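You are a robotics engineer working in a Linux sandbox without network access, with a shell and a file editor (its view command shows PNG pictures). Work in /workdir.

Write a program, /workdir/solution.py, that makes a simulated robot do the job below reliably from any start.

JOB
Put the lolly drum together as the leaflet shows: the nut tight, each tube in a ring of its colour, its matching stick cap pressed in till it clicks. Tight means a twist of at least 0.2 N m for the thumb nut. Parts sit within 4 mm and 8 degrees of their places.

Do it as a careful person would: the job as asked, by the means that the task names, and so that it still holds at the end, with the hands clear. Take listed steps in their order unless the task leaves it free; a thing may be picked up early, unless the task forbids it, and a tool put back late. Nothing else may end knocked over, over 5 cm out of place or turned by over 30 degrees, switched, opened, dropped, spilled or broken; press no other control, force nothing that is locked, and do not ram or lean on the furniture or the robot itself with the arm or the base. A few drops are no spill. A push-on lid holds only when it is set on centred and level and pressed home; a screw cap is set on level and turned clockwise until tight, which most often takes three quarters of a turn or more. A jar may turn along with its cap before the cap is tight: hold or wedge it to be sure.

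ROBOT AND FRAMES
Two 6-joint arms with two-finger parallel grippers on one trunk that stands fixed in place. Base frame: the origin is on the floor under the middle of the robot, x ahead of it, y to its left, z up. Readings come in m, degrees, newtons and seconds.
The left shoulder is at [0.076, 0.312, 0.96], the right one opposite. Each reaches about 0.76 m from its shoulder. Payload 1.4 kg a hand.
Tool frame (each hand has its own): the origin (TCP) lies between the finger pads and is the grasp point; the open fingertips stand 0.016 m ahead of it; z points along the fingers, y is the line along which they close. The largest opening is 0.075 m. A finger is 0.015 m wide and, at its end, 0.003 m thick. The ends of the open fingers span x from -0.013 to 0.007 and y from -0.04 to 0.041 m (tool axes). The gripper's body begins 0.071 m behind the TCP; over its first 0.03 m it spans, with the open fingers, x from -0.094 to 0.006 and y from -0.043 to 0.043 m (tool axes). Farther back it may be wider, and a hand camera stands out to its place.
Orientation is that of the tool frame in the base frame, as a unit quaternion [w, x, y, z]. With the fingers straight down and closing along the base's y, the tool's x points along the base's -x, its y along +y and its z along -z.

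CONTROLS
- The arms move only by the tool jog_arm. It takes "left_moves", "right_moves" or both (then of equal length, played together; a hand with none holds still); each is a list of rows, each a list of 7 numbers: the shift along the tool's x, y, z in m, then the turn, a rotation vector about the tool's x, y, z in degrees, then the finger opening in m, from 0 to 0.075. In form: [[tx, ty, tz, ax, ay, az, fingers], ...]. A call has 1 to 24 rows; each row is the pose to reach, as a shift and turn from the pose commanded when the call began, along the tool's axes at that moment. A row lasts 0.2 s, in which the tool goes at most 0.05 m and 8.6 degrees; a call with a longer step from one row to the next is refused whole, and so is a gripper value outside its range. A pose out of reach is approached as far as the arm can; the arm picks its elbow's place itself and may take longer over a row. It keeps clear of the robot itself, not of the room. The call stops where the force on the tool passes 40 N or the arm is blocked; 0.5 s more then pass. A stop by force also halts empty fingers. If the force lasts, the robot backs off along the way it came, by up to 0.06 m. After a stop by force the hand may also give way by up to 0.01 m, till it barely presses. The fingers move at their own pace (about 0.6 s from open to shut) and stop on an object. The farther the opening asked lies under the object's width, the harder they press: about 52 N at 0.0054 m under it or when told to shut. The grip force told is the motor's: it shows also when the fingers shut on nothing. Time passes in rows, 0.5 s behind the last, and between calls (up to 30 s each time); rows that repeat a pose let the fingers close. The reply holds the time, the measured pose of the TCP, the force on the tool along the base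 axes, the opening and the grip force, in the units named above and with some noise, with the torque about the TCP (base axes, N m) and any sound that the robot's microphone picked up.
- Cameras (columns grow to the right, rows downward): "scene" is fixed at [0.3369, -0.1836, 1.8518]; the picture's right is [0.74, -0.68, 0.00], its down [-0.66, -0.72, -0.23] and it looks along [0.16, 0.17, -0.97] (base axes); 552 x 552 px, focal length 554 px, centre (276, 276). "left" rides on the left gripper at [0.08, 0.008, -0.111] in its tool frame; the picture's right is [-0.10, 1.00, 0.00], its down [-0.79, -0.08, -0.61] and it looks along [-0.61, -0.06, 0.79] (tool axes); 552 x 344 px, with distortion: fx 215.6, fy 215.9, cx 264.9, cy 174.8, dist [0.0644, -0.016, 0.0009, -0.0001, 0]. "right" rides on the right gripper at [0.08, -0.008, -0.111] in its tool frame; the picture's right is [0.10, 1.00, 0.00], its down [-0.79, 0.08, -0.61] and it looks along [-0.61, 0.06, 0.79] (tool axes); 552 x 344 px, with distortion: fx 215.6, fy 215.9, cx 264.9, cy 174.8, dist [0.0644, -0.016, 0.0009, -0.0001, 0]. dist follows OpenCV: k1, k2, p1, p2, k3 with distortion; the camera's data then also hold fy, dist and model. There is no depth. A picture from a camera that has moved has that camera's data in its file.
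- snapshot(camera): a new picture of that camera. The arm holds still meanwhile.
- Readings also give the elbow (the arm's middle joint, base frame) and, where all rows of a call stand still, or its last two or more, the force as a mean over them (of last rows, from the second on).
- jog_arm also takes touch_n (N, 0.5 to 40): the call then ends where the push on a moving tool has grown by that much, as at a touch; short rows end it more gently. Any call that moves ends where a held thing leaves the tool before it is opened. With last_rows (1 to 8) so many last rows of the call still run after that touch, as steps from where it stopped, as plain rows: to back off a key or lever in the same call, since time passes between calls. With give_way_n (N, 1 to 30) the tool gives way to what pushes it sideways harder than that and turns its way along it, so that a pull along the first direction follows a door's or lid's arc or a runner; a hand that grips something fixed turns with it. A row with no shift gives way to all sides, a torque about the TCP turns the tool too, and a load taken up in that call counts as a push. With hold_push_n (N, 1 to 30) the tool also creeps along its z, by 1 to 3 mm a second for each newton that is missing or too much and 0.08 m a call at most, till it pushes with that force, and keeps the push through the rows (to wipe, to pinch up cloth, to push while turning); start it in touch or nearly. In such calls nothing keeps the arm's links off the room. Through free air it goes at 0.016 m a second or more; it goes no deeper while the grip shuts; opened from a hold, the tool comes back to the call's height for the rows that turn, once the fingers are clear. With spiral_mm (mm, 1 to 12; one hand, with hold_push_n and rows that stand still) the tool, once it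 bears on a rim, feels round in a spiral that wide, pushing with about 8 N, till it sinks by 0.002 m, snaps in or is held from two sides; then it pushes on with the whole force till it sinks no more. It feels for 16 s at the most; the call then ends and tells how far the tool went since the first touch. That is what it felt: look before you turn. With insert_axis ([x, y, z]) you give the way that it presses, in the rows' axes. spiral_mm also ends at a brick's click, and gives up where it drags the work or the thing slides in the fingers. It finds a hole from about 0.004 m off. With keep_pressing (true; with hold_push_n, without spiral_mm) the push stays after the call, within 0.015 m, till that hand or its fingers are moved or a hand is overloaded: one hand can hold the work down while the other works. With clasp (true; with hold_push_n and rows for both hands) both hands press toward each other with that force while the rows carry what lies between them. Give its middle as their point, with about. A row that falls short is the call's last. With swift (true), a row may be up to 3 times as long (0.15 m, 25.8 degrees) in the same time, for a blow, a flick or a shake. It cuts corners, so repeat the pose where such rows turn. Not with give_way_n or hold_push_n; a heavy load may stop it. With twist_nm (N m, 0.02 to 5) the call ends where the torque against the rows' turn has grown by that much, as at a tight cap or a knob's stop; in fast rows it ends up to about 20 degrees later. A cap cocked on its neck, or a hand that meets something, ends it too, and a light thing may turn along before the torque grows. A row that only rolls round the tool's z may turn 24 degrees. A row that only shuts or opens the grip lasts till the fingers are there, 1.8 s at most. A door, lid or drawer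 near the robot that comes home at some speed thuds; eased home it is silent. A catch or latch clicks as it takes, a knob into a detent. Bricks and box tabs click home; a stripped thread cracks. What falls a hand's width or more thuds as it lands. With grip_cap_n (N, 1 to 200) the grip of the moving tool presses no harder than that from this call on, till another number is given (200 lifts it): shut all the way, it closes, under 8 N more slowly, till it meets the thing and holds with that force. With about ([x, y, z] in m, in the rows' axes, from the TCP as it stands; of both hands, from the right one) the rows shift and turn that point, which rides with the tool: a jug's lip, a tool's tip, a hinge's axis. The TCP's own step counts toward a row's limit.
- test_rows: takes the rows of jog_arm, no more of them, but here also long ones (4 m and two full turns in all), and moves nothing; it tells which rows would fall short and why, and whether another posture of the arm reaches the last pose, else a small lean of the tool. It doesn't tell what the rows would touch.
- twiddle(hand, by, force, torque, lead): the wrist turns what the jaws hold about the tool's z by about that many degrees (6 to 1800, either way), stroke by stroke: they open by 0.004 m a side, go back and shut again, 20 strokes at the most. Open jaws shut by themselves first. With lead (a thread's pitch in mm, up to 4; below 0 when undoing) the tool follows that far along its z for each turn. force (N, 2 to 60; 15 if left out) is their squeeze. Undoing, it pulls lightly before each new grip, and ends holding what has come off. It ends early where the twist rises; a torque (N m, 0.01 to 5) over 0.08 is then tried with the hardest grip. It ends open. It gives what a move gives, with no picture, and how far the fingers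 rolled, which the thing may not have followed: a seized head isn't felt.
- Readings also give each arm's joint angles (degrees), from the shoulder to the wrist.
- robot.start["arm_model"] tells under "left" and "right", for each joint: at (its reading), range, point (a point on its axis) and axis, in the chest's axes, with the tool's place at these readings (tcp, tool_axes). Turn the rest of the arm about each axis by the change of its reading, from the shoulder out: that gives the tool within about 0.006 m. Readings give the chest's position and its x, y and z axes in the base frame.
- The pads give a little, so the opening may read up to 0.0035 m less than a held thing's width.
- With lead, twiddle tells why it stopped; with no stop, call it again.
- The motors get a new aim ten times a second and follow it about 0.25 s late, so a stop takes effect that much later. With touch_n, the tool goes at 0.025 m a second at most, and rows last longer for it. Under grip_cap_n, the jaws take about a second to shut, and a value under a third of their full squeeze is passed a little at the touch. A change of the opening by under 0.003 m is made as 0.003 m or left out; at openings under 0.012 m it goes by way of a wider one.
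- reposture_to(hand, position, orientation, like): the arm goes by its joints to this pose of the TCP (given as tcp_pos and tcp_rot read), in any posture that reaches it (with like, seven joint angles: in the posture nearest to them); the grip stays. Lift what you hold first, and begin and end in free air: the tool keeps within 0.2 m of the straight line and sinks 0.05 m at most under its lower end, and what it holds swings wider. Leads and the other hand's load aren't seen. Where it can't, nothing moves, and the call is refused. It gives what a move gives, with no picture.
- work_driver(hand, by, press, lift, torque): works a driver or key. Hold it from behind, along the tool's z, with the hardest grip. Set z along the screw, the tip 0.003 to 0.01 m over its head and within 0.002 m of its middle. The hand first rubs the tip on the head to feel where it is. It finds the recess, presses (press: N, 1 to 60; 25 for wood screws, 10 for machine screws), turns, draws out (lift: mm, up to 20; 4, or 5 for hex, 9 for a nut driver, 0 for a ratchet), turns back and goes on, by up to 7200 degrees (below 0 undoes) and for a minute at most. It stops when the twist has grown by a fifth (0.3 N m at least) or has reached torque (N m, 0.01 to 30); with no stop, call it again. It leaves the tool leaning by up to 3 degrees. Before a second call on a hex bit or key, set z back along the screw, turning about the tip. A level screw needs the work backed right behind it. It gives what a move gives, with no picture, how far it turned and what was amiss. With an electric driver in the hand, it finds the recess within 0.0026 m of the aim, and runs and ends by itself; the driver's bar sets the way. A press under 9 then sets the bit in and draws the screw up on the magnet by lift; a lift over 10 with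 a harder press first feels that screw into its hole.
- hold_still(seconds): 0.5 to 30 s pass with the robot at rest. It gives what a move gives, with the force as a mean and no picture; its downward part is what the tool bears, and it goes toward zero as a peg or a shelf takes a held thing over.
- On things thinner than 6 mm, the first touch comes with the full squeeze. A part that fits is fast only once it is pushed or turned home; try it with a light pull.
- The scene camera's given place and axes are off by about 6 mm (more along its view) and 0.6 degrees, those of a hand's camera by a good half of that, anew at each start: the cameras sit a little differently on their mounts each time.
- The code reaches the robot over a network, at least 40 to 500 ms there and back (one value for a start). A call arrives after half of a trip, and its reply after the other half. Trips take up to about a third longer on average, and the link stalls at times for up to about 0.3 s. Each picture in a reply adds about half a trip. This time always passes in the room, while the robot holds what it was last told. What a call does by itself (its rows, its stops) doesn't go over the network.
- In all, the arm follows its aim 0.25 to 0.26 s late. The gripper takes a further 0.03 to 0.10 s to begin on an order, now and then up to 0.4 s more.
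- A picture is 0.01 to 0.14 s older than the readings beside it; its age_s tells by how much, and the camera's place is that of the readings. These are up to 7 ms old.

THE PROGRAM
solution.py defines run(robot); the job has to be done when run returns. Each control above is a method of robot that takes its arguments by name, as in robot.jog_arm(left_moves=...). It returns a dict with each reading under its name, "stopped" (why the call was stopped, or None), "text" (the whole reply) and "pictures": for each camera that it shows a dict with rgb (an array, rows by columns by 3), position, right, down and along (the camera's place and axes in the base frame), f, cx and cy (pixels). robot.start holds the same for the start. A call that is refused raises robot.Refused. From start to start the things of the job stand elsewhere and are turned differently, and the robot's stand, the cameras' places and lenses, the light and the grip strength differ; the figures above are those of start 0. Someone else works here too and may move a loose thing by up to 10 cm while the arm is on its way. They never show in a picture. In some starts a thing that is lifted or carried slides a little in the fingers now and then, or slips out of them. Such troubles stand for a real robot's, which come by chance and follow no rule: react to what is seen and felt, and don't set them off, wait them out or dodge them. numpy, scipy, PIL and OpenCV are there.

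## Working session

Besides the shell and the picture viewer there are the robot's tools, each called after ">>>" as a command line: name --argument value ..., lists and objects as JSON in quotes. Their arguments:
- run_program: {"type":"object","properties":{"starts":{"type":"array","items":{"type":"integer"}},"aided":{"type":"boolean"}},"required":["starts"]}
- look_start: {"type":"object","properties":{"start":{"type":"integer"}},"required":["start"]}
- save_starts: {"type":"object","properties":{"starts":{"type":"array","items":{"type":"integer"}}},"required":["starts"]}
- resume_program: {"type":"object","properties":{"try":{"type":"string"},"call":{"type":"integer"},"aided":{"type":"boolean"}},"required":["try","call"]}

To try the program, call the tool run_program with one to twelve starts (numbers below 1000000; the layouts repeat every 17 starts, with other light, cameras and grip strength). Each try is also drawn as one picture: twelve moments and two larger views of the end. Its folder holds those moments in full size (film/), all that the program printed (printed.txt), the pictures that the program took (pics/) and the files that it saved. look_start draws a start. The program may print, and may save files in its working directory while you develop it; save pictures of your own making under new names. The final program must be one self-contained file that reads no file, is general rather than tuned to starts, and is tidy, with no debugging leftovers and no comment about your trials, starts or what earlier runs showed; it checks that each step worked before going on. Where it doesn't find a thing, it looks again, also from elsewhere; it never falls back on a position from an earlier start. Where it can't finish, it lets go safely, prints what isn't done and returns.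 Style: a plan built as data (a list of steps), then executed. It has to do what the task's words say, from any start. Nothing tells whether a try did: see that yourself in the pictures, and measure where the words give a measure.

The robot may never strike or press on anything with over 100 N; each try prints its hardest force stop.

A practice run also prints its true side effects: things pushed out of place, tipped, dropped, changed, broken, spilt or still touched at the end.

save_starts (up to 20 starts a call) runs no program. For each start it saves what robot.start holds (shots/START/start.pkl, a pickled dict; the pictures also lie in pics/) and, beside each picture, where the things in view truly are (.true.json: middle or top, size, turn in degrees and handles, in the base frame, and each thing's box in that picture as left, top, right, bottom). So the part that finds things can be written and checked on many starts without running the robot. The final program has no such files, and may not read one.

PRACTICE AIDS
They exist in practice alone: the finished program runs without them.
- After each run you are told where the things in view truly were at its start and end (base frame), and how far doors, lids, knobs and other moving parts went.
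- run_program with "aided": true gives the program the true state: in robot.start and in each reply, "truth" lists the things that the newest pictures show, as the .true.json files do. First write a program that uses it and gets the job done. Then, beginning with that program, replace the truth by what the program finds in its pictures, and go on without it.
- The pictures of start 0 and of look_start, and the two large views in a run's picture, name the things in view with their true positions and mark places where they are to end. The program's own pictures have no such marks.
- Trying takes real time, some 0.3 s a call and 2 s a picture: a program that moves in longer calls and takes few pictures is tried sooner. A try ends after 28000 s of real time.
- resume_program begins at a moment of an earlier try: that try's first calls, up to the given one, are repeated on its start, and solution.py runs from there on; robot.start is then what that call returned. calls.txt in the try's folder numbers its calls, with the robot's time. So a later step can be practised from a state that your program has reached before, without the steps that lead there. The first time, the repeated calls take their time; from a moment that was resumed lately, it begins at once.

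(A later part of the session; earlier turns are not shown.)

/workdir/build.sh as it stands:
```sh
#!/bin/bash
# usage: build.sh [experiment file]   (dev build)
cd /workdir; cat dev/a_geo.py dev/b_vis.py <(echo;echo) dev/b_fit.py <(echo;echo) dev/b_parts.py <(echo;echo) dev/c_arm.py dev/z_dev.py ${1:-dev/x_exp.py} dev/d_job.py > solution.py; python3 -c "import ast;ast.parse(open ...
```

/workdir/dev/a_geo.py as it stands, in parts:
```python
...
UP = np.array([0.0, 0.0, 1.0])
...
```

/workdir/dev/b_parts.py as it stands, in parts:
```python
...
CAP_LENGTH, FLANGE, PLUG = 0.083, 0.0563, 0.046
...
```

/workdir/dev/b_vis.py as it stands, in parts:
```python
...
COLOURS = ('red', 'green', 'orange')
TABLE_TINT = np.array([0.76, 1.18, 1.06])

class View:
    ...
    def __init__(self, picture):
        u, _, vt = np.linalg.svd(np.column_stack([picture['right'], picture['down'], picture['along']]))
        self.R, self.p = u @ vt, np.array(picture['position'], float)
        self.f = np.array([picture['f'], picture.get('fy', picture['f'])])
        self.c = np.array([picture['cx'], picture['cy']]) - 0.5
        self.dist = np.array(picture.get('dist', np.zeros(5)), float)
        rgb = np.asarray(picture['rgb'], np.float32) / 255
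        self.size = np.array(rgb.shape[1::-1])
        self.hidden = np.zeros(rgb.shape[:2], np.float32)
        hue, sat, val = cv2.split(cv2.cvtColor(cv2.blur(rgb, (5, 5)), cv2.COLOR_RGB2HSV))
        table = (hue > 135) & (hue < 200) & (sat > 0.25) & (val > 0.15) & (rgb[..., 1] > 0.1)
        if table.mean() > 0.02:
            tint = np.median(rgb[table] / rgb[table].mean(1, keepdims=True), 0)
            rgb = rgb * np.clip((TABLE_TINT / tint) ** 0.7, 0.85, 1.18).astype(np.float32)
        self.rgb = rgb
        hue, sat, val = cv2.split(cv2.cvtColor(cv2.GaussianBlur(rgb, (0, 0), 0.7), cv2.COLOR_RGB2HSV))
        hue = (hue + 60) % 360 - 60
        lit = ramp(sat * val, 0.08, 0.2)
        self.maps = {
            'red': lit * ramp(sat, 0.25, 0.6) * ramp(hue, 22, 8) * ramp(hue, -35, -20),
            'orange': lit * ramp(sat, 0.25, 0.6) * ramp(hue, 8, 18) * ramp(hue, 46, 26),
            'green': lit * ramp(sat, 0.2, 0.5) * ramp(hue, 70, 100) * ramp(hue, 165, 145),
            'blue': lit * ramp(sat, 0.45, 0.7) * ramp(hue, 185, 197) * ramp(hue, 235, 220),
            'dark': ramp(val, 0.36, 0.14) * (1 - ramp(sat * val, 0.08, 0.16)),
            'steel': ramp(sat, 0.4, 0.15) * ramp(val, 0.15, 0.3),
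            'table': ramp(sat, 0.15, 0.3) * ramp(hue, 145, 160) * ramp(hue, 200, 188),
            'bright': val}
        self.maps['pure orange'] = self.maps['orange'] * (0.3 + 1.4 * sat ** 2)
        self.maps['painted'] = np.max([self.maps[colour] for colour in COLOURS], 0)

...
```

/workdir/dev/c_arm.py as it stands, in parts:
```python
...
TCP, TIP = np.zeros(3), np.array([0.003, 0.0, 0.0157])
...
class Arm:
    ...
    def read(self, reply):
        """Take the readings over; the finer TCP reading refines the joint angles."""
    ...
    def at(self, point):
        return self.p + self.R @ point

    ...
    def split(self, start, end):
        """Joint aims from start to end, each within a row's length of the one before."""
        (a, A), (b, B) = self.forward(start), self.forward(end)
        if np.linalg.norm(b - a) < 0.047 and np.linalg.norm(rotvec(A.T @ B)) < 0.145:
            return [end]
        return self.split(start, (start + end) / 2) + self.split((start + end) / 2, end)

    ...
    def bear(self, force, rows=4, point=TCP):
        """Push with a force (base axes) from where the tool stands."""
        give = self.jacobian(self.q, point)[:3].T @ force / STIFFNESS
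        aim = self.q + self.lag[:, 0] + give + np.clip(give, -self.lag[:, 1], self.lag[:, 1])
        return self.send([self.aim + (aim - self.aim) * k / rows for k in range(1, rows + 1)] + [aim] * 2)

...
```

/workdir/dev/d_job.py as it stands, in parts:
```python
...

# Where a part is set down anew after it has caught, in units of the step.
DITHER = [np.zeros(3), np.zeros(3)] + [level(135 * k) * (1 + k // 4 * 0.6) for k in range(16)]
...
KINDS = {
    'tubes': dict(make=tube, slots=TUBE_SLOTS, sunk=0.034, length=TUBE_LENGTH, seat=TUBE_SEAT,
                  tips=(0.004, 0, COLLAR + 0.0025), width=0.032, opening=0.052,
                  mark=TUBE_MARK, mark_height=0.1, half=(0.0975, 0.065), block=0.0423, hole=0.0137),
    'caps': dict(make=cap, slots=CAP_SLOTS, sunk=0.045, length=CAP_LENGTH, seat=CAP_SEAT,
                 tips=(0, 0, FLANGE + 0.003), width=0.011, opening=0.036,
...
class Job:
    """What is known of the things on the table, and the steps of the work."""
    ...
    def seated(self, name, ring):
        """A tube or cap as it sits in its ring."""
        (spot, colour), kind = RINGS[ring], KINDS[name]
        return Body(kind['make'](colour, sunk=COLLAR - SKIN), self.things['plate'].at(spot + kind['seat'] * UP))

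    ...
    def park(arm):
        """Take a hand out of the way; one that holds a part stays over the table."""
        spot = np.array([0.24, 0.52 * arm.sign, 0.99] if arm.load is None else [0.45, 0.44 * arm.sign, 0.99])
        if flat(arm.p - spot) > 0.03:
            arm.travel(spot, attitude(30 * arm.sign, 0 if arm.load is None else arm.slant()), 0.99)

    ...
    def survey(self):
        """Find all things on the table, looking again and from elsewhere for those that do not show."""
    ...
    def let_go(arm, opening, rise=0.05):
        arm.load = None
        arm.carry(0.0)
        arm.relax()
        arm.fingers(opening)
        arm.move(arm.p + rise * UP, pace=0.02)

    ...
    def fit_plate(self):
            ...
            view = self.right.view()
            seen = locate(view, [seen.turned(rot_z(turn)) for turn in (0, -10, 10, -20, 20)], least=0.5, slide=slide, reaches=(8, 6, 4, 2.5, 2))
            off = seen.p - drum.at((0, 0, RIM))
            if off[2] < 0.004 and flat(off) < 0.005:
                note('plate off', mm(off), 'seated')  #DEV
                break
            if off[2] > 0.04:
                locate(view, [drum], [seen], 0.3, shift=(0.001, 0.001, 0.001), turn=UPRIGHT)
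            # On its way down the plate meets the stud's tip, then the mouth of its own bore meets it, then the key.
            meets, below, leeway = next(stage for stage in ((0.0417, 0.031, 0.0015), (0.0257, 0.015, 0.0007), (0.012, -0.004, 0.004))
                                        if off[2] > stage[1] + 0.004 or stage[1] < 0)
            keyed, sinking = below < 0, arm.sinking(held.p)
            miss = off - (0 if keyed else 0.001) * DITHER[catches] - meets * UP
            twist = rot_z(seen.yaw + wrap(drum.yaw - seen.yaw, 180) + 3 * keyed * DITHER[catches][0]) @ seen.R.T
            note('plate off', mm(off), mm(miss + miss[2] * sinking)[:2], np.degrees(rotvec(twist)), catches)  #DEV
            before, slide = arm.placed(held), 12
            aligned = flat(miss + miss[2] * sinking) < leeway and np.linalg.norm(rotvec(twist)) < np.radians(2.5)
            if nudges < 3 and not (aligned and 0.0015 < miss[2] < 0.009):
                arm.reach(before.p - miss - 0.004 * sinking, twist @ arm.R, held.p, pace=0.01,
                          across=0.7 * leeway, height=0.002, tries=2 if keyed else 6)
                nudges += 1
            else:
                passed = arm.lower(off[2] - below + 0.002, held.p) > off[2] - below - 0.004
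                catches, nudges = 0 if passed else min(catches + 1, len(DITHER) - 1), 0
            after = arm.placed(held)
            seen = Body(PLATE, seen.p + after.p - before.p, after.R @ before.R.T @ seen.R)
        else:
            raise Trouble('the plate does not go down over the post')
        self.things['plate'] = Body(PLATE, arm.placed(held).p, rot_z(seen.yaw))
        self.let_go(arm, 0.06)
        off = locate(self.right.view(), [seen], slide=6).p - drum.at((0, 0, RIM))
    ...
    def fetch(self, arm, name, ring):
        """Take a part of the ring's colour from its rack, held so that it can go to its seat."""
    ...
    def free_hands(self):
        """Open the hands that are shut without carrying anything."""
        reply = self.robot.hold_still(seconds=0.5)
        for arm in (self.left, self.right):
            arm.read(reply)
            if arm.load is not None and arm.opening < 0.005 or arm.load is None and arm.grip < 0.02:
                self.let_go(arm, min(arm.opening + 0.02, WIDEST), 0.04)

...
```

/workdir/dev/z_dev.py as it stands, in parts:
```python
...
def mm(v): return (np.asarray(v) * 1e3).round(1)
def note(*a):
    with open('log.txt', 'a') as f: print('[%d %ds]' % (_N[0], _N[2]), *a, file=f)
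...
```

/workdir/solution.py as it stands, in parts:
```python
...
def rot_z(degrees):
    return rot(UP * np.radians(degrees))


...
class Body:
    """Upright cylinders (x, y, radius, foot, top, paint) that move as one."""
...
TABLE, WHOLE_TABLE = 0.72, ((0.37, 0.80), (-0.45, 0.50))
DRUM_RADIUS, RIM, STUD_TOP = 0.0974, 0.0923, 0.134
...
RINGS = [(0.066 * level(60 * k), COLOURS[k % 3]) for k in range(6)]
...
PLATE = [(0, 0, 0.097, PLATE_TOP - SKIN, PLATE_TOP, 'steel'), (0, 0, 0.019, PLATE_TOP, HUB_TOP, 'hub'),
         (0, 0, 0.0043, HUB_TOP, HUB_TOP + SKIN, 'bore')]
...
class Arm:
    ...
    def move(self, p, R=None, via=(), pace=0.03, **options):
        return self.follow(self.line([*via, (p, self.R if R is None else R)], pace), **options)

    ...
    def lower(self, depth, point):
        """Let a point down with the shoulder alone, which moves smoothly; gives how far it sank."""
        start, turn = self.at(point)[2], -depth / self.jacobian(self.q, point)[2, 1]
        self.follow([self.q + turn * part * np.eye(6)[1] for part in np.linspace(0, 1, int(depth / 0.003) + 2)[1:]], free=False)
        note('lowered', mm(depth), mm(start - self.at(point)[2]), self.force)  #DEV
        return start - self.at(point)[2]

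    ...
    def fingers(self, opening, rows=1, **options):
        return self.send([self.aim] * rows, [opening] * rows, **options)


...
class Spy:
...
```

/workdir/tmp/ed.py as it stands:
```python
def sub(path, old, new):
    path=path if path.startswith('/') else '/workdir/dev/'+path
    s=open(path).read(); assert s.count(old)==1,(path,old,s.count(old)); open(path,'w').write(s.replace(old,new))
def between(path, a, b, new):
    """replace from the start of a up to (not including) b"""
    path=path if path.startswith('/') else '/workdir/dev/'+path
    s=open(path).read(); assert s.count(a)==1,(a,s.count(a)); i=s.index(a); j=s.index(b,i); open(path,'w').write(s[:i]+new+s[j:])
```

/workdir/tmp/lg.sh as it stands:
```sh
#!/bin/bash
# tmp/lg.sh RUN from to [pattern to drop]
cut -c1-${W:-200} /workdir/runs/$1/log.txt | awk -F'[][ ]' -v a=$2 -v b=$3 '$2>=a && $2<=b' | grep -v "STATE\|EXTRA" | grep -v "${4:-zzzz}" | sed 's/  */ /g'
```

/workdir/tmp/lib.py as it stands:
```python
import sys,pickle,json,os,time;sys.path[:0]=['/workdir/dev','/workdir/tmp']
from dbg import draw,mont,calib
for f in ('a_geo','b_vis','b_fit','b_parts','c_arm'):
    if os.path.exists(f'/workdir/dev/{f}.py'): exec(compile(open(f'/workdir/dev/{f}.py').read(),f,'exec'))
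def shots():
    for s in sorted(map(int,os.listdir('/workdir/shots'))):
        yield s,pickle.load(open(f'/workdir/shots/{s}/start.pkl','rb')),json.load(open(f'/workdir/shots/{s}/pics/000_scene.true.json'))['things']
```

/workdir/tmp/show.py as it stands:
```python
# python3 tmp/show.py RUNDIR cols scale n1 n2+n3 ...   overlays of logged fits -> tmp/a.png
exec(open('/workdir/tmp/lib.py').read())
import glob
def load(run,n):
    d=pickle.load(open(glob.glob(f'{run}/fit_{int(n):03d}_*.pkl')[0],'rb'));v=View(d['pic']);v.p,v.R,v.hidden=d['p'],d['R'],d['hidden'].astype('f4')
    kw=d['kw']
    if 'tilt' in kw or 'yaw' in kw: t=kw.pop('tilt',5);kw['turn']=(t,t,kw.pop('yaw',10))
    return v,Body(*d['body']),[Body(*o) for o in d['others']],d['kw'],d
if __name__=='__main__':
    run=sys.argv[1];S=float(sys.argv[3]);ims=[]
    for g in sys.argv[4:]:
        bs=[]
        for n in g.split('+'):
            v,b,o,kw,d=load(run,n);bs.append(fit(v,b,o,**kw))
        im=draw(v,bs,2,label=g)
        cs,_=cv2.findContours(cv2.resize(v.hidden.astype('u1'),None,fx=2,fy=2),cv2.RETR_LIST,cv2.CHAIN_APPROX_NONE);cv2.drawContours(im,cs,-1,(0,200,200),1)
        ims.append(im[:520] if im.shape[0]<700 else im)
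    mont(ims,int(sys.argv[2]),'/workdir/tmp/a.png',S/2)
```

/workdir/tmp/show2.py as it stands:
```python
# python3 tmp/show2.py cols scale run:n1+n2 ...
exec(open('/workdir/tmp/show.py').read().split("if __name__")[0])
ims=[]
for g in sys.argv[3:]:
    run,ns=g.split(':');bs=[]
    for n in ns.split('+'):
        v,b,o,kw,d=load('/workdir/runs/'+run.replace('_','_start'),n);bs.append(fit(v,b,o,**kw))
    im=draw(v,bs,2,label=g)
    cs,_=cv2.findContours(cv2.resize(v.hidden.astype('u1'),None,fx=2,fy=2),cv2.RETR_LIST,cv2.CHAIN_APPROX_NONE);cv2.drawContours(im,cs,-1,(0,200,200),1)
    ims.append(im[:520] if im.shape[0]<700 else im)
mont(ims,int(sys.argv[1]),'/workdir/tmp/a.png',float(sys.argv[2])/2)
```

```bash
cd /workdir && W=130 tmp/lg.sh 022_start33 368 408 "fit \|in hand" | tail -34; grep -B3 -A1 "FAR .14" runs/022_start34/log.txt | cut -c1-150 | head -24; W=130 tmp/lg.sh 022_start41 1 57 "fit [0-9]* s\|plate off" | tail -32
```

```text
[368 596s] pressed 8 14 [1.7 0.2 2.1] [-5.1 2.3 10.2]
[369 598s] pressed 11 14 [1.5 0. 1.1] [-0.9 1.1 14.8]
[370 600s] pressed 14 14 [1.3 0.5 0.3] [-2.9 0.7 18.3]
[375 607s] pressed 8 20 [ 2.4 -0.3 2.1] [-3. 1.2 9.2]
[376 608s] pressed 11 20 [ 2.6 -0.6 1. ] [-5.3 3.4 13.4]
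[377 610s] pressed 14 20 [ 1.8 -0.2 0.3] [-6.2 3.9 16.7]
[378 612s] pressed 17 20 [ 1.6 0.1 -0.7] [-3.5 1. 19.9]
[379 614s] pressed 20 20 [ 0.2 1.1 -2.8] [-4.2 4.1 23.3]
[384 620s] pressed 8 26 [ 3.7 -0.6 2.1] [-0.6 -0.6 10.9]
[385 621s] pressed 11 26 [ 3.3 -0.7 0.8] [-2.6 0.8 14.9]
[386 623s] pressed 14 26 [ 2.8 -0.4 0.3] [-2.7 1.8 17.4]
[387 625s] pressed 17 26 [ 2.5 0. -0.5] [-3.6 0.1 20.4]
[388 627s] STOP stopped in row 6 (left hand): the arm was blocked; the commanded pose is now the measured one
[388 627s] halted left [530.9 -34.3 856.8] [-35.1 46.3 75.3 16.9 -1. 0.1]
[388 627s] pressed 20 26 [ 3.9 -2.2 3.4] [ 2.4 -1.8 4.4]
[393 633s] pressed 8 29 [ 2.8 -0.6 1. ] [ 0. 0.6 12. ]
[394 635s] pressed 11 29 [ 2.5 -0.5 0.1] [-2.3 1.7 14.6]
[395 637s] pressed 14 29 [ 2.4 -0.2 -0.7] [-4. 2.2 20.1]
[396 639s] pressed 17 29 [ 1.5 0.9 -2.1] [-9.1 5.9 21.3]
[397 641s] STOP stopped in row 6 (left hand): the arm was blocked; the commanded pose is now the measured one
[397 641s] halted left [530. -34.1 854.5] [-35.1 45.5 77.8 13.9 -1.1 0.4]
[397 641s] pressed 20 29 [ 3.2 -2.2 1.3] [ 1.5 -2.4 3.7]
[401 644s] cap sits [0.2 0.5 0.1] T [ 0.9 -0.1 2. ] tilt 0
[401 644s] ===== 13 set_cap 0.0
[401 644s] choose left [540.9 28.9 858.2] [ 34. -29. 34.] lack 0.0 ahead -29
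[401 644s] choose left [436.3 322.8 799.6] [43. 3. 34.] lack 6.0 ahead 3
[408 655s] shut [-0.2 0.4 1.1] 0.0112 [-1.1 -0.7 1.6]
[37 51s] lowered 15.4 10.4 [-4.2  1.8 -2. ]
[38 51s] fit 14 steel 15 seen 433 sup 0.76 moved [ 0.4 -0.3  1.7] turn [-0.1 -0.2  0. ]
[38 51s] plate off [-0.9  0.7 19.6] [0.2 0.2] [-0.5 -0.3  0. ] 0
[39 52s] FAR [14.4 -5.7 45.6]
[42 55s] FAR [15.4 -5.8 43.9]
--
[50 63s] lowered 16.4 11.0 [ 1.3 -0.7 -1.9]
[51 63s] fit 17 steel 15 seen 442 sup 0.77 moved [-0.1  0.6  1.5] turn [ 0.  -0.2  0.1]
[51 63s] plate off [-0.8  0.2 19.9] [ 0.2 -0.2] [-0.3 -0.5  0.2] 0
[52 64s] FAR [14.7 -5.6 48.6]
[57 68s] fit 18 steel 15 seen 426 sup 0.76 moved [ 0.6 -0.4 -0.7] turn [-0.   0.2 -0.1]
[3 5s] survey nut [422. 34. 720.] 0 1.27
[3 5s] ===== 1 fit_plate 0.0
[5 10s] choose left [666. 306. 744.] [ 49. -37. 42.] lack 2.0 ahead 1
[11 21s] shut [0.1 1.1 0.5] 0.0372 [-0.2 0.5 1.8]
[21 34s] lowered 16.9 14.6 [-1. 1.2 -1.5]
[30 42s] lowered 15.4 14.6 [-10.7 5.3 -2.6]
[32 45s] lowered 20.5 13.3 [-4.2 1.7 -1.4]
[37 49s] plate sits [ 0.7 0.7 -1. ]
[38 54s] ===== 2 take_nut 0.0
[38 54s] choose left [422. 34. 738.] [ 24. -59. 22.] lack 0.0 ahead -36
[40 58s] fit 16 dark 3 seen 25 sup 0.41 moved [45.9 10.3 6.7] turn [ 0. 0. -0.]
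[40 58s] fit 17 dark 3 seen 25 sup 0.41 moved [45.9 10.3 6.7] turn [ 0. 0. -0.]
[40 58s] TROUBLE a thing does not show where it was expected @ take_nut>locate
[41 58s] ===== 2 take_nut 20.0
[45 66s] survey plate [594. 66. 720.] -83 0.91
[45 66s] survey tubes [ 524. -204. 720.] -72 0.6
[45 66s] survey caps [476. 278. 720.] -99 0.7
[45 66s] survey nut [470. 58. 720.] 0 1.22
[45 66s] choose left [470. 58. 738.] [49. 7. 44.] lack 1.9 ahead -31
[48 73s] fit 18 dark 3 seen 22 sup 0.32 moved [ 0.2 -16.3 3.1] turn [ 0. -0. -0.]
[48 73s] fit 19 dark 3 seen 22 sup 0.32 moved [ 0.2 -16.3 3.1] turn [ 0. -0. -0.]
[48 73s] TROUBLE a thing does not show where it was expected @ take_nut>locate
[49 73s] ===== 2 take_nut -20.0
[53 81s] survey plate [594. 66. 720.] -83 0.91
[53 81s] survey tubes [ 524. -204. 720.] -72 0.6
[53 81s] survey caps [476. 278. 720.] -99 0.7
[53 81s] survey nut [470. 58. 720.] 0 1.23
[53 81s] choose left [470. 58. 738.] [53. 7. 44.] lack 1.9 ahead -31
[56 88s] fit 20 dark 3 seen 21 sup 0.30 moved [ 0.7 -15.9 3.1] turn [ 0. -0. -0.]
[56 88s] fit 21 dark 3 seen 21 sup 0.30 moved [ 0.7 -15.9 3.1] turn [ 0. -0. -0.]
[56 88s] TROUBLE a thing does not show where it was expected @ take_nut>locate
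[57 88s] ===== 2 take_nut 35.0
```

```bash
cd /workdir && python3 tmp/show2.py 2 1.0 022_41:16 022_41:18 022_41:20 022_41:22; W=150 tmp/lg.sh 022_start34 1 90 "fit " | sed -n '6,60p'
```

```text
[3 4s] ===== 1 fit_plate 0.0
[5 10s] choose left [682. 324. 744.] [ 50. -35. 46.] lack 0.0 ahead 2
[11 21s] shut [-0.3 -0. -0.5] 0.0364 [-1.7 -0.4 0.2]
[16 29s] plate off [-5.4 9.4 58.4] [-7.3 10.2] [-1.7 -0.4 2.8] 0
[21 34s] plate off [ 1. -0.6 45.5] [ 0.5 -0.4] [0.5 0.1 0.3] 0
[22 36s] lowered 16.5 15.5 [-4.5 2.6 -3.1]
[23 36s] plate off [-1.3 0.8 31.3] [-2.2 1.2] [-0.1 -1.2 0.2] 0
[31 44s] plate off [-0.8 -0.8 27.6] [-1.1 -0.7] [ 0.1 -0.5 0.3] 0
[36 48s] plate off [ 0.2 0. 28.4] [-0.3 0.2] [-0.2 0.1 0.1] 0
[37 51s] lowered 15.4 10.4 [-4.2 1.8 -2. ]
[38 51s] plate off [-0.9 0.7 19.6] [0.2 0.2] [-0.5 -0.3 0. ] 0
[39 52s] FAR [14.4 -5.7 45.6]
[42 55s] FAR [15.4 -5.8 43.9]
[44 56s] plate off [ 0.8 0.1 27.1] [0.5 0.2] [-0.2 -0.2 0.1] 0
[49 61s] plate off [ 0.8 -0.8 29.4] [ 0.2 -0.6] [ 0.2 -0. 0.2] 0
[50 63s] lowered 16.4 11.0 [ 1.3 -0.7 -1.9]
[51 63s] plate off [-0.8 0.2 19.9] [ 0.2 -0.2] [-0.3 -0.5 0.2] 0
[52 64s] FAR [14.7 -5.6 48.6]
[57 68s] plate off [ 1.7 -0.8 30.3] [ 1. -0.5] [0.1 0.1 0.3] 0
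[65 76s] plate off [ 1.2 1.1 29.1] [0.6 1.3] [-0.3 0. 0. ] 0
[67 77s] plate off [ 1.4 0.8 29.4] [0.9 1.1] [-0.1 0.3 -0.2] 0
[68 79s] lowered 16.4 13.1 [-5.1 1.9 -2.7]
[69 79s] plate off [-0.1 1.3 18.6] [-1.2 1.8] [-0.6 -0.4 -0.1] 0
[70 82s] lowered 24.6 15.9 [-3.2 1.9 -0.5]
[71 82s] plate off [0.2 0.9 3.3] seated
[75 86s] plate sits [ 0.5 0.6 -1.4]
[76 92s] ===== 2 take_nut 0.0
[76 92s] choose left [466. 48. 738.] [29. -2. 26.] lack 0.1 ahead -32
[84 103s] shut [-0.4 0.3 -1.1] 0.027 [ 1.1 -0.3 -0.2]
[85 105s] ===== 3 pull_drum 0.0
[87 111s] choose right [617. 52.9 862.8] [52. 32. 52.] lack 0.0 ahead 32
```

View /workdir/tmp/a.png

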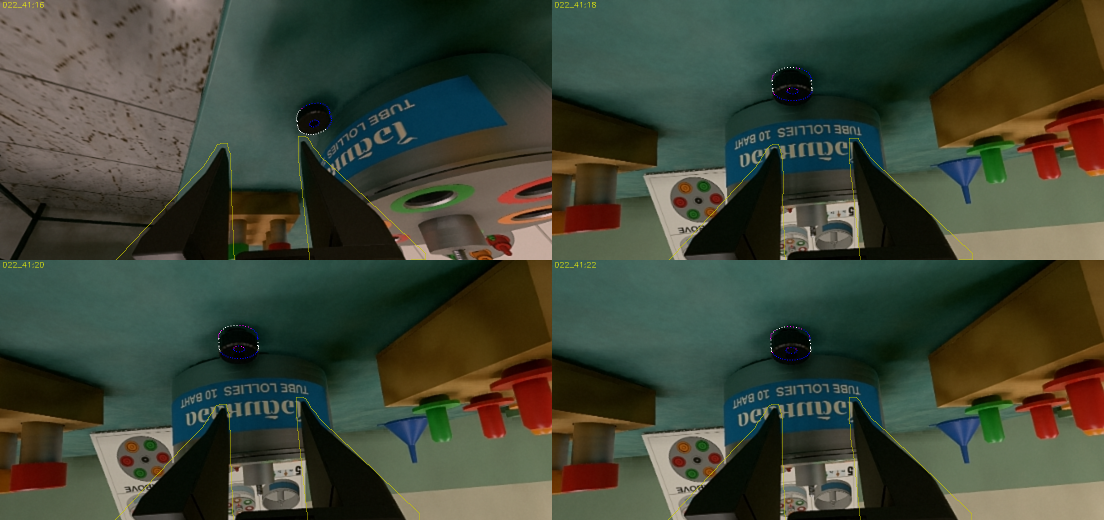

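```bash
cd /workdir && cat tmp/bench.py; cat > tmp/expo.py <<'E'
import glob,pickle,numpy as np,cv2,collections
for d in sorted(glob.glob('/workdir/runs/02[02]_start*')):
    out=[]
    for f in sorted(glob.glob(d+'/pics/*_*.png')):
        cam=f.split('_')[-1][:-4]
        out.append((cam,f))
    res={}
    for cam in ('left','right','scene'):
        L=[f for c,f in out if c==cam]; L=L[::max(1,len(L)//12)]
        v=[];p=[]
        for f in L:
            rgb=cv2.imread(f)[...,::-1].astype('f4')/255
            hue,sat,val=cv2.split(cv2.cvtColor(cv2.blur(rgb,(5,5)),cv2.COLOR_RGB2HSV))
            t=(hue>135)&(hue<200)&(sat>.25)&(val>.15)&(rgb[...,1]>.1)
            if t.mean()>.02: v.append(np.median(val[t]))
            p.append(np.percentile(val,95))
        res[cam]='%.2f %.2f %.2f p95 %.2f %.2f'%(min(v),np.median(v),max(v),min(p),np.median(p))
    print(d[-11:],res)
E
python3 tmp/expo.py
```

```text
# python3 tmp/bench.py tag "glob" [filter-expr]  -> refit logged fits with the current library, save; compare with tag 'base'
exec(open('/workdir/tmp/lib.py').read())
import glob,collections
from multiprocessing import Pool
def kind(d):
    P=d['body'][0];n=len(P);c=P[0][5];kw=d['kw']
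    if c=='steel': return 'plate'
    if c=='shiny': return 'drum'
    if c=='dark': return 'nut-hand' if 'pivot' in kw else 'nut'
    if c=='bore' or n>4: return 'rack-'+('tube' if any(p[2]==0.017 for p in P) else 'cap')
    return ('tube' if P[0][2]>0.016 else 'cap')+('-hand' if 'pivot' in kw else '-close' if kw.get('slide') else '-seat')+'-'+c
def one(f):
    d=pickle.load(open(f,'rb'));k=kind(d)
    if len(sys.argv)>3 and not any(s in k for s in sys.argv[3].split(',')): return None
    v=View(d['pic']);v.p,v.R,v.hidden=d['p'],d['R'],d['hidden'].astype('f4')
    kw=d['kw']
    if 'tilt' in kw or 'yaw' in kw: t=kw.pop('tilt',5);kw['turn']=(t,t,kw.pop('yaw',10))
    o=fit(v,Body(*d['body']),[Body(*o) for o in d['others']],**d['kw'])
    return f,k,o.support,o.seen,o.p,o.R
if __name__=='__main__':
    with Pool(2) as p: R=[r for r in p.map(one,sorted(glob.glob('/workdir/runs/'+sys.argv[2]+'/fit_*.pkl')),20) if r]
    pickle.dump(R,open(f'/workdir/tmp/bench_{sys.argv[1]}.pkl','wb'))
    B={r[0]:r for r in pickle.load(open('/workdir/tmp/bench_base.pkl','rb'))}
    G=collections.defaultdict(list)
    for r in R:
        b=B.get(r[0],r);G[r[1]].append((b[2],r[2],np.linalg.norm(r[4]-b[4])*1e3,r[0]))
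    for k in sorted(G):
        a=np.array([g[:3] for g in G[k]]);w=max(G[k],key=lambda g:g[2]);lo=min(G[k],key=lambda g:g[1])
        f=lambda s:s.split('/')[3].replace('_start','_')+':'+s.split('_')[-2]
        print('%-18s n%4d base %.2f %.2f %.2f | new %.2f %.2f %.2f | d med %.2f p95 %.2f max %.1f'%(k,len(a),*np.percentile(a[:,0],[0,10,50]),*np.percentile(a[:,1],[0,10,50]),*np.percentile(a[:,2],[50,95,100])),f(w[3]),'low',f(lo[3]))
020_start16 {'left': '0.33 0.47 0.53 p95 0.68 0.84', 'right': '0.34 0.47 0.52 p95 0.63 0.83', 'scene': '0.43 0.45 0.45 p95 0.76 0.79'}
020_start21 {'left': '0.44 0.48 0.52 p95 0.75 0.90', 'right': '0.40 0.53 0.57 p95 0.78 0.96', 'scene': '0.50 0.50 0.50 p95 0.90 0.90'}
020_start22 {'left': '0.57 0.59 0.65 p95 0.88 0.98', 'right': '0.45 0.53 0.58 p95 0.75 0.84', 'scene': '0.57 0.57 0.57 p95 0.89 0.89'}
020_start24 {'left': '0.45 0.56 0.63 p95 0.76 0.99', 'right': '0.37 0.51 0.55 p95 0.67 0.94', 'scene': '0.48 0.49 0.49 p95 0.76 0.79'}
020_start25 {'left': '0.52 0.61 0.68 p95 0.68 1.00', 'right': '0.37 0.43 0.48 p95 0.60 0.79', 'scene': '0.48 0.49 0.50 p95 0.86 0.89'}
020_start26 {'left': '0.45 0.53 0.61 p95 0.76 0.96', 'right': '0.40 0.47 0.53 p95 0.65 0.78', 'scene': '0.52 0.52 0.52 p95 0.83 0.84'}
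020_start27 {'left': '0.57 0.60 0.67 p95 0.87 0.97', 'right': '0.40 0.45 0.50 p95 0.65 0.80', 'scene': '0.52 0.52 0.52 p95 0.84 0.87'}
020_start28 {'left': '0.54 0.61 0.68 p95 0.87 0.98', 'right': '0.46 0.56 0.60 p95 0.85 0.92', 'scene': '0.53 0.53 0.53 p95 0.85 0.85'}
020_start29 {'left': '0.47 0.52 0.58 p95 0.77 0.94', 'right': '0.36 0.47 0.53 p95 0.64 0.81', 'scene': '0.42 0.42 0.42 p95 0.75 0.75'}
020_start30 {'left': '0.46 0.52 0.60 p95 0.77 0.90', 'right': '0.45 0.55 0.57 p95 0.76 0.86', 'scene': '0.56 0.56 0.56 p95 0.86 0.86'}
020_start31 {'left': '0.29 0.46 0.51 p95 0.67 0.84', 'right': '0.42 0.52 0.59 p95 0.81 0.96', 'scene': '0.40 0.43 0.43 p95 0.74 0.78'}
020_start32 {'left': '0.40 0.44 0.48 p95 0.62 0.84', 'right': '0.31 0.39 0.42 p95 0.56 0.73', 'scene': '0.42 0.42 0.42 p95 0.75 0.78'}
022_start25 {'left': '0.53 0.59 0.63 p95 0.82 0.99', 'right': '0.36 0.43 0.52 p95 0.60 0.79', 'scene': '0.50 0.50 0.50 p95 0.88 0.88'}
022_start31 {'left': '0.41 0.46 0.51 p95 0.67 0.83', 'right': '0.37 0.51 0.59 p95 0.81 0.95', 'scene': '0.43 0.43 0.43 p95 0.74 0.74'}
022_start33 {'left': '0.51 0.55 0.59 p95 0.69 0.96', 'right': '0.38 0.47 0.50 p95 0.69 0.78', 'scene': '0.46 0.47 0.48 p95 0.76 0.77'}
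022_start34 {'left': '0.44 0.55 0.61 p95 0.79 0.88', 'right': '0.43 0.55 0.59 p95 0.76 0.95', 'scene': '0.51 0.51 0.51 p95 0.88 0.88'}
022_start35 {'left': '0.51 0.53 0.58 p95 0.83 0.92', 'right': '0.37 0.49 0.56 p95 0.70 0.91', 'scene': '0.50 0.50 0.50 p95 0.83 0.84'}
022_start36 {'left': '0.39 0.44 0.52 p95 0.73 0.81', 'right': '0.38 0.41 0.45 p95 0.60 0.76', 'scene': '0.43 0.43 0.43 p95 0.77 0.78'}
022_start37 {'left': '0.43 0.47 0.52 p95 0.65 0.83', 'right': '0.38 0.47 0.50 p95 0.69 0.82', 'scene': '0.42 0.43 0.44 p95 0.77 0.81'}
022_start38 {'left': '0.45 0.50 0.57 p95 0.66 0.89', 'right': '0.39 0.45 0.56 p95 0.63 0.84', 'scene': '0.51 0.51 0.51 p95 0.89 0.90'}
022_start39 {'left': '0.44 0.49 0.56 p95 0.79 0.91', 'right': '0.35 0.45 0.50 p95 0.69 0.88', 'scene': '0.44 0.45 0.45 p95 0.76 0.76'}
022_start40 {'left': '0.45 0.49 0.56 p95 0.68 0.87', 'right': '0.40 0.48 0.52 p95 0.65 0.86', 'scene': '0.50 0.50 0.51 p95 0.82 0.84'}
022_start41 {'left': '0.28 0.32 0.35 p95 0.54 0.60', 'right': '0.26 0.28 0.39 p95 0.55 0.70', 'scene': '0.44 0.45 0.45 p95 0.76 0.77'}
022_start42 {'left': '0.35 0.42 0.47 p95 0.59 0.75', 'right': '0.35 0.43 0.47 p95 0.64 0.85', 'scene': '0.43 0.43 0.43 p95 0.77 0.77'}
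```

```bash
cd /workdir && cat tmp/lib.py; nproc; time python3 tmp/bench.py base "02[02]_*" > /dev/null; python3 - <<'E'
exec(open('/workdir/tmp/ed.py').read())
sub('b_vis.py',"""            rgb = rgb * np.clip((TABLE_TINT / tint) ** 0.7, 0.85, 1.18).astype(np.float32)
""","""            gain = np.clip(TABLE_BRIGHTNESS / np.median(val[table]), 1.0, 2.2)
            rgb = rgb * (gain * np.clip((TABLE_TINT / tint) ** 0.7, 0.85, 1.18)).astype(np.float32)
""")
sub('b_vis.py',"TABLE_TINT = np.array([0.76, 1.18, 1.06])","TABLE_TINT, TABLE_BRIGHTNESS = np.array([0.76, 1.18, 1.06]), 0.52")
E
time python3 tmp/bench.py gain "02[02]_*"
```

```text
import sys,pickle,json,os,time;sys.path[:0]=['/workdir/dev','/workdir/tmp']
from dbg import draw,mont,calib
for f in ('a_geo','b_vis','b_fit','b_parts','c_arm'):
    if os.path.exists(f'/workdir/dev/{f}.py'): exec(compile(open(f'/workdir/dev/{f}.py').read(),f,'exec'))
def shots():
    for s in sorted(map(int,os.listdir('/workdir/shots'))):
        yield s,pickle.load(open(f'/workdir/shots/{s}/start.pkl','rb')),json.load(open(f'/workdir/shots/{s}/pics/000_scene.true.json'))['things']
2
cap-close-green    n  84 base 0.78 0.84 0.90 | new 0.78 0.84 0.91 | d med 0.00 p95 0.02 max 0.1 022_42:130 low 020_16:158
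cap-close-orange   n  84 base 0.74 0.86 0.94 | new 0.74 0.86 0.94 | d med 0.00 p95 0.04 max 0.1 022_39:186 low 022_33:213
cap-close-red      n  84 base 0.80 0.85 0.91 | new 0.78 0.85 0.91 | d med 0.00 p95 0.01 max 0.1 020_21:173 low 022_36:183
drum               n 161 base 0.55 0.59 0.65 | new 0.59 0.62 0.67 | d med 0.04 p95 0.14 max 0.4 022_41:005 low 022_34:010
nut                n 469 base 0.27 0.67 0.80 | new 0.27 0.70 0.81 | d med 0.00 p95 0.17 max 5.6 022_41:024 low 020_29:056
nut-hand           n 162 base 0.22 0.56 0.74 | new 0.22 0.59 0.77 | d med 0.00 p95 0.08 max 0.1 022_31:026 low 020_22:035
plate              n2215 base 0.12 0.78 0.92 | new 0.12 0.78 0.92 | d med 0.00 p95 0.03 max 2.0 020_32:020 low 022_38:185
rack-cap           n 734 base 0.37 0.66 0.79 | new 0.34 0.65 0.79 | d med 0.00 p95 0.16 max 2.0 020_32:207 low 022_37:204
rack-tube          n 140 base 0.00 0.87 0.92 | new 0.00 0.87 0.92 | d med 0.00 p95 0.04 max 0.1 020_32:109 low 020_25:091
tube-close-green   n  96 base 0.00 0.75 0.89 | new 0.00 0.79 0.90 | d med 0.01 p95 0.11 max 0.2 020_21:118 low 020_25:094
tube-close-orange  n  91 base 0.08 0.79 0.94 | new 0.09 0.79 0.94 | d med 0.00 p95 0.07 max 0.2 020_16:079 low 022_40:067
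tube-close-red     n  89 base 0.19 0.80 0.91 | new 0.19 0.80 0.91 | d med 0.00 p95 0.03 max 0.2 020_32:100 low 020_28:112
tube-hand-green    n 197 base 0.00 0.45 0.77 | new 0.00 0.44 0.80 | d med 0.02 p95 0.31 max 19.9 020_31:092 low 020_31:102
tube-hand-orange   n 151 base 0.39 0.72 0.84 | new 0.38 0.72 0.85 | d med 0.01 p95 0.11 max 0.7 022_40:077 low 022_40:078
tube-hand-red      n 154 base 0.37 0.73 0.82 | new 0.37 0.74 0.83 | d med 0.01 p95 0.11 max 0.8 022_42:072 low 020_28:122
tube-seat-green    n  42 base 0.78 0.83 0.89 | new 0.76 0.82 0.89 | d med 0.00 p95 0.02 max 0.0 022_42:202 low 020_32:218
tube-seat-orange   n  42 base 0.85 0.91 0.95 | new 0.85 0.91 0.95 | d med 0.00 p95 0.01 max 0.0 020_32:175 low 020_26:193
tube-seat-red      n  42 base 0.77 0.84 0.91 | new 0.77 0.83 0.91 | d med 0.00 p95 0.01 max 0.0 022_38:199 low 020_26:210
real	3m24.292s
user	5m51.989s
sys	0m17.207s

real	3m12.055s
user	5m45.104s
sys	0m15.349s
```

```bash
cd /workdir && cat > tmp/lows.py <<'E'
import pickle,sys
B={r[0]:r for r in pickle.load(open('/workdir/tmp/bench_base.pkl','rb'))}
R=pickle.load(open(f'/workdir/tmp/bench_{sys.argv[1]}.pkl','rb'))
for k in sys.argv[3:]:
    L=sorted([r for r in R if r[1].startswith(k) and not any(s in r[0] for s in ('020_start25','020_start31'))],key=lambda r:r[2])[:int(sys.argv[2])]
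    print(k,' '.join('%s:%s=%.2f(%.2f)'%(r[0].split('/')[3].replace('_start','_'),r[0].split('_')[-2],r[2],B.get(r[0],r)[2]) for r in L))
E
python3 tmp/lows.py gain 14 nut plate rack-cap tube-close tube-hand; python3 tmp/show2.py 3 0.7 022_41:16 022_41:18 022_41:24 020_29:56 020_22:35 022_38:185 022_37:204 022_40:67 020_28:112
```

```text
nut 020_22:035=0.22(0.22) 020_22:032=0.24(0.24) 020_22:022=0.25(0.25) 020_22:023=0.25(0.25) 020_22:026=0.25(0.25) 020_22:025=0.26(0.26) 020_29:056=0.27(0.27) 020_22:029=0.28(0.28) 020_22:028=0.28(0.28) 020_22:031=0.28(0.28) 020_27:048=0.29(0.29) 020_22:034=0.30(0.30) 020_29:061=0.31(0.31) 020_27:045=0.32(0.32)
plate 022_38:185=0.12(0.12) 022_38:183=0.16(0.16) 022_38:184=0.17(0.17) 022_38:186=0.20(0.20) 022_38:187=0.23(0.23) 020_32:025=0.29(0.29) 020_32:026=0.31(0.31) 020_32:024=0.36(0.35) 020_32:022=0.36(0.35) 020_32:020=0.45(0.52) 020_29:007=0.68(0.66) 022_38:181=0.68(0.68) 022_38:182=0.68(0.68) 020_28:018=0.69(0.69)
rack-cap 022_37:204=0.34(0.37) 022_37:205=0.34(0.37) 020_22:172=0.38(0.38) 022_35:193=0.44(0.44) 020_22:173=0.46(0.46) 022_39:174=0.46(0.46) 022_39:173=0.47(0.46) 022_37:188=0.47(0.47) 022_37:189=0.47(0.47) 020_16:192=0.47(0.51) 020_30:205=0.48(0.48) 022_36:171=0.49(0.51) 022_36:173=0.49(0.49) 022_36:174=0.49(0.49)
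tube-close 022_40:067=0.09(0.08) 020_28:112=0.19(0.19) 020_28:133=0.19(0.19) 022_40:068=0.20(0.17) 020_28:132=0.31(0.31) 020_28:111=0.34(0.34) 022_31:069=0.71(0.70) 022_34:083=0.71(0.71) 022_34:073=0.75(0.75) 022_36:075=0.76(0.73) 022_34:093=0.76(0.73) 022_37:109=0.77(0.77) 022_42:064=0.77(0.77) 022_37:095=0.77(0.77)
tube-hand 020_28:122=0.37(0.37) 022_40:078=0.38(0.39) 020_28:121=0.40(0.40) 022_40:077=0.40(0.40) 020_28:159=0.43(0.43) 020_28:142=0.44(0.44) 020_28:140=0.49(0.49) 022_40:075=0.52(0.48) 020_28:119=0.52(0.52) 020_28:156=0.52(0.52) 020_28:158=0.53(0.53) 022_40:076=0.57(0.57) 020_28:143=0.58(0.58) 022_40:074=0.59(0.61)
```

View /workdir/tmp/a.png

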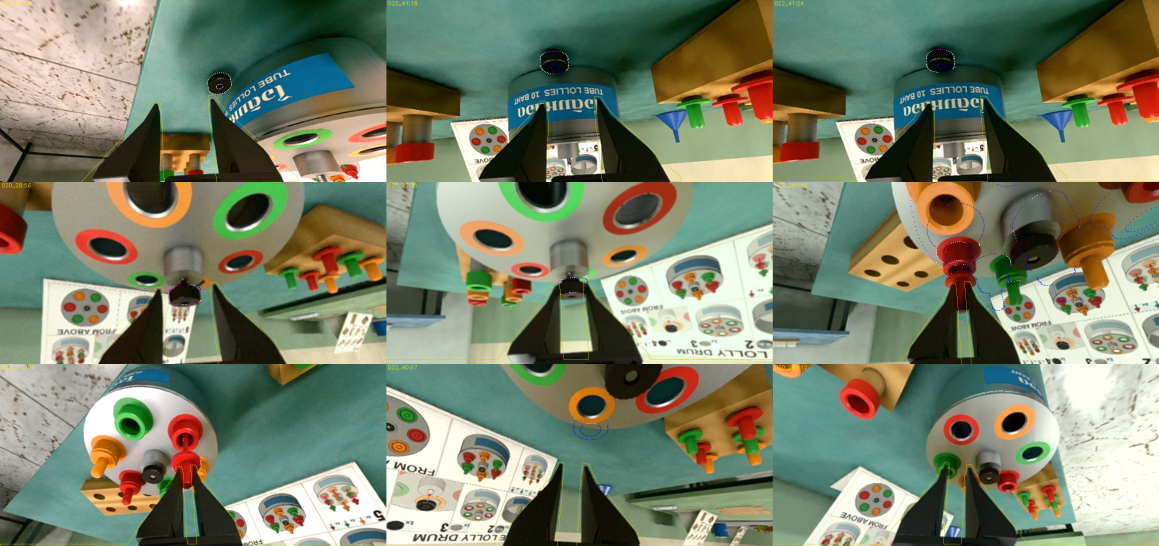

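```bash
cd /workdir && W=150 tmp/lg.sh 015_start2 190 204 "fit " | tail -8; grep -l "^\[359\] STOP" runs/*/log.txt; grep -h "slid" <(for r in 018 019 020 022; do python3 tmp/sum.py $r 2>/dev/null; done) | cut -c1-200
```

```text
[192 385s] stroke 13 0.0288 [ 0.7 -2. 0.2] [-0.7 -0.3 0.5] [-0.6 -0.2 0. ] [-11. 2. 8.]
[193 388s] stroke 13 0.0288 [ 0.8 -2.1 -0.9] [-0.8 0.2 0.6] [-7.2 3.8 -0.1] [ -7. -30. 7.]
[194 391s] stroke 13 0.0288 [ 0.3 -5.1 -0.6] [-1.7 0.4 2.2] [-2.4 1.4 0.1] [-5. 45. 30.]
[199 401s] nut gap [ 0.3 -0.1 -1.5] -94.8 [([0.485, 0.055, 0.848], -88.0, 0)] [([0.485, 0.055, 0.787], -95.0, 0)]
[202 407s] stroke 14 0.0288 [-0.6 -0.7 0.6] [-0.6 0. 4.4] [ 6.9 -5.1 -0.7] [36. 7. 74.]
[203 410s] STOP stopped in row 13 (left hand): the held thing left the tool; the commanded pose is now the measured one
[203 410s] stroke 14 0.0288 [ 6.8 -15. 1.9] [-3.1 -1.4 0.1] [-0.5 0.5 0.5] [-3. -3. 3.]
[204 414s] stroke 14 0.0288 [ 0.8 -12.9 2.6] [-2.6 -0.2 -0.6] [-8.7 3.2 -0.9] [-1. -6. 7.]
runs/014_start7/log.txt
     slid s6@200(1.6,-0.,4.5;0.5)
     slid s14@420(1.8,-0.7,4.2;0.3)
     slid s16@490(1.5,0.4,4.4;1.0)
     slid s10@308(4.9,0.,-0.1;4.0)
```

```bash
cd /workdir && grep -h -A2 "lowered" runs/02[02]_start*/log.txt | grep "plate off" | sed 's/.*plate off \[//; s/\].*//' | awk '{print int($3+0.5)}' | sort -n | uniq -c | tr '\n' ';'; python3 - <<'E'
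exec(open('/workdir/tmp/ed.py').read())
between('d_job.py',"        for most in (14, 20, 26, 29):","        self.let_go(arm, KINDS['caps']['opening'], 0.04)",'''        for force in range(10, 35, 4):
            arm.bear(-force * UP, point=TIP)
            note('pressed', force, 0, mm(arm.at(TIP) - self.seated('caps', ring).at(FLANGE * UP)), arm.force)  #DEV
            if 'snap' in arm.heard:
                self.clicked = count
                break
''')
E
```

```text
      5 1;     13 2;      6 3;      4 5;      5 6;      1 12;      2 14;      4 15;      5 16;      3 17;      7 18;      2 19;      2 20;      1 21;      1 26;      3 29;      4 30;      6 31;      7 32;      2 33;      1 34;
```

```bash
cd /workdir && for f in runs/02[02]_start*/log.txt; do grep "plate off\|lowered\|plate sits" $f | awk '/plate sits/{exit} {print}' | sed 's/  */ /g' > tmp/x.txt; if grep -q "plate off \[[^]]* [56]\.[0-9]\]\|plate off \[[^]]* 4\.[5-9]\]" tmp/x.txt; then echo $f; tail -6 tmp/x.txt | cut -c1-90; fi; done | head -44
```

```text
runs/020_start26/log.txt
[28 43s] plate off [-0.9 0.9 15.8] [-1.6 1.2] [-0.8 -1.2 -0. ] 0
[29 46s] lowered 21.8 11.8 [-6.3 2.7 -2.2]
[30 46s] plate off [0.5 1.6 4.7] [2. 0.9] [-1.2 -1.5 -0.2] 1
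[33 48s] plate off [ 1.1 -0.2 13.8] [ 0.8 -0.1] [-0.1 -0.1 -0.1] 1
[34 51s] lowered 19.8 14.1 [-1.2 0.3 -1.1]
[35 51s] plate off [0.6 1.3 1.9] seated
runs/020_start29/log.txt
[89 97s] plate off [ 0.3 0.7 14.1] [-0.2 0.9] [ 0.5 -0.2 0.2] 7
[90 99s] lowered 20.1 8.4 [-6.4 3.5 -0.5]
[91 99s] plate off [0.9 0.9 5.9] [2.3 0.3] [ 0.1 -0.4 -3.2] 8
[94 101s] plate off [ 0.7 -0.7 16.4] [-0.2 -0.3] [-0.1 0.4 0. ] 8
[95 104s] lowered 22.4 15.4 [-4.7 2.3 -2.2]
[96 104s] plate off [0.7 0.4 1.3] seated
```

```bash
cd /workdir && W=110 tmp/lg.sh 020_start29 25 100 "fit " | head -44
```

```text
[30 41s] plate off [ 1.1 1.2 29.5] [0.3 1.6] [-0.3 0. 0.1] 0
[32 42s] plate off [ 0.8 0.4 29.6] [0. 0.8] [-0.2 -0.1 -0. ] 0
[40 49s] plate off [-0.9 -1.1 27.9] [-1.3 -0.9] [ 0.2 -0.4 0.3] 0
[41 51s] lowered 14.9 7.9 [-4.6 1.2 -1.5]
[42 51s] plate off [-0.4 0.4 20.5] [ 0.7 -0.1] [-0.3 -0.7 0.1] 1
[50 58s] plate off [ 0.7 -1.6 29.5] [ 0. -1.2] [ 0.2 -0.4 0.2] 1
[54 61s] plate off [ 0.3 -0. 27.6] [-0.1 0.1] [-0.1 -0.2 -0. ] 1
[55 63s] lowered 14.6 9.9 [-6.2 2.9 -3.1]
[56 63s] plate off [ 0. 0.2 18.3] [-1.3 0.8] [-0.4 -0.7 0.1] 0
[57 66s] lowered 24.3 13.0 [ 0.9 -0.2 -1. ]
[58 66s] plate off [0.6 0.3 5.4] [ 2.1 -0.4] [-0.8 -1.3 -0.1] 1
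[60 67s] plate off [ 0.9 0. 14.8] [0.3 0.3] [ 0. 0.1 -0. ] 1
[61 69s] lowered 20.8 10.6 [-3.7 1.6 -1.5]
[62 69s] plate off [0.6 0.2 5.1] [ 2.2 -0.6] [-0.2 -0.4 3. ] 2
[66 73s] plate off [ 1.8 0.1 16.9] [0.7 0.6] [ 0.4 -0. 0.5] 2
[67 75s] lowered 22.9 12.3 [-9.8 3.6 -2.4]
[68 75s] plate off [1. 0.5 5.6] [ 2.4 -0.1] [ 0.2 -0.8 -4.6] 3
[70 77s] plate off [ 1.4 -0.3 14.9] [ 0.8 -0. ] [-0.1 -0.2 -0.2] 3
[71 79s] lowered 20.9 10.3 [ 0.7 -0.6 -2.3]
[72 79s] plate off [1. 0.2 5.5] [ 2.5 -0.4] [-0.4 -0.6 1.9] 4
[75 82s] plate off [ 1.6 0.7 14.6] [1.1 0.9] [ 0.1 -0. 0.2] 4
[76 84s] lowered 20.6 10.1 [ 3.9 -0.8 -1. ]
[77 84s] plate off [0.7 1. 4.7] [2.4 0.3] [-0.3 -0.8 2.2] 5
[80 86s] plate off [ 1.6 0.1 17.5] [0.4 0.7] [ 0.2 -0.3 -0.2] 5
[81 89s] lowered 23.5 11.8 [-1.3 -0.1 -0.5]
[82 89s] plate off [0.7 0.6 6.1] [2. 0.] [-0.2 -0.9 -7.2] 6
[85 92s] plate off [ 1.2 -0.7 17.8] [ 0. -0.2] [-0.1 0.2 0.1] 6
[86 94s] lowered 23.8 12.0 [-5.7 2.7 -1.6]
[87 94s] plate off [0.6 0.4 6.2] [ 1.9 -0.2] [-0.5 -0.4 8.1] 7
[89 97s] plate off [ 0.3 0.7 14.1] [-0.2 0.9] [ 0.5 -0.2 0.2] 7
[90 99s] lowered 20.1 8.4 [-6.4 3.5 -0.5]
[91 99s] plate off [0.9 0.9 5.9] [2.3 0.3] [ 0.1 -0.4 -3.2] 8
[94 101s] plate off [ 0.7 -0.7 16.4] [-0.2 -0.3] [-0.1 0.4 0. ] 8
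[95 104s] lowered 22.4 15.4 [-4.7 2.3 -2.2]
[96 104s] plate off [0.7 0.4 1.3] seated
[100 108s] plate sits [ 0.8 0.5 -1.7]
```

```bash
cd /workdir && python3 - <<'E'
exec(open('/workdir/tmp/ed.py').read())
between('d_job.py',"            # On its way down the plate meets","            keyed, sinking","""            meets, below, leeway = next((stage for stage in STAGES if off[2] > stage[0] - 0.0035), STAGES[-1])
""")
sub('d_job.py',"passed = arm.lower(off[2] - below + 0.002, held.p) > off[2] - below - 0.004","passed = off[2] - arm.lower(off[2] - below + 0.002, held.p) < meets - 0.0035 and not keyed")
sub('d_job.py',"# Where a part is set down anew","""# On its way down the plate meets the stud's tip, then the mouth of its own bore meets it, then the key.
# For each: the plate's height over its seat there, the height to aim for past it, and how well it has to be centred.
STAGES = ((0.0417, 0.031, 0.0015), (0.0257, 0.015, 0.0007), (0.012, -0.01, 0.004))

# Where a part is set down anew""")
E
cat > dev/e14.py <<'E'
def run(robot):
    robot = Spy(robot)
    job = Job(robot)
    job.survey()
    seed = int(abs(job.left.p[1]) * 1e4)
    rng = np.random.default_rng(seed)
    job.things['plate'] = Body(PLATE, np.array([0.48, 0.02, TABLE + RIM]), rot_z(-90))
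    for name, arm in (('caps', job.left), ('tubes', job.right)):
        for ring in (0, 1, 2):
            try:
                job.fetch(arm, name, ring)
                extra = [0.0, 0.02, 0.07][(ring + seed) % 3]
                if extra: arm.move(arm.p + extra * UP)
                arm.load = None
                arm.fingers(arm.opening + 0.006)
                arm.move(arm.p + 0.03 * UP)
                job.park(arm)
                robot.snapshot(camera='scene')
                print(name, RINGS[ring][1], 'extra', extra, [(t['centre'], t['tilt']) for t in robot.truth if RINGS[ring][1] in t['name'] and name[:3] in t['name']])
            except Trouble as e: print(name, ring, e); job.free_hands()
E
./build.sh >/dev/null; cat dev/e14.py >> solution.py
```

```text
(no output)
```

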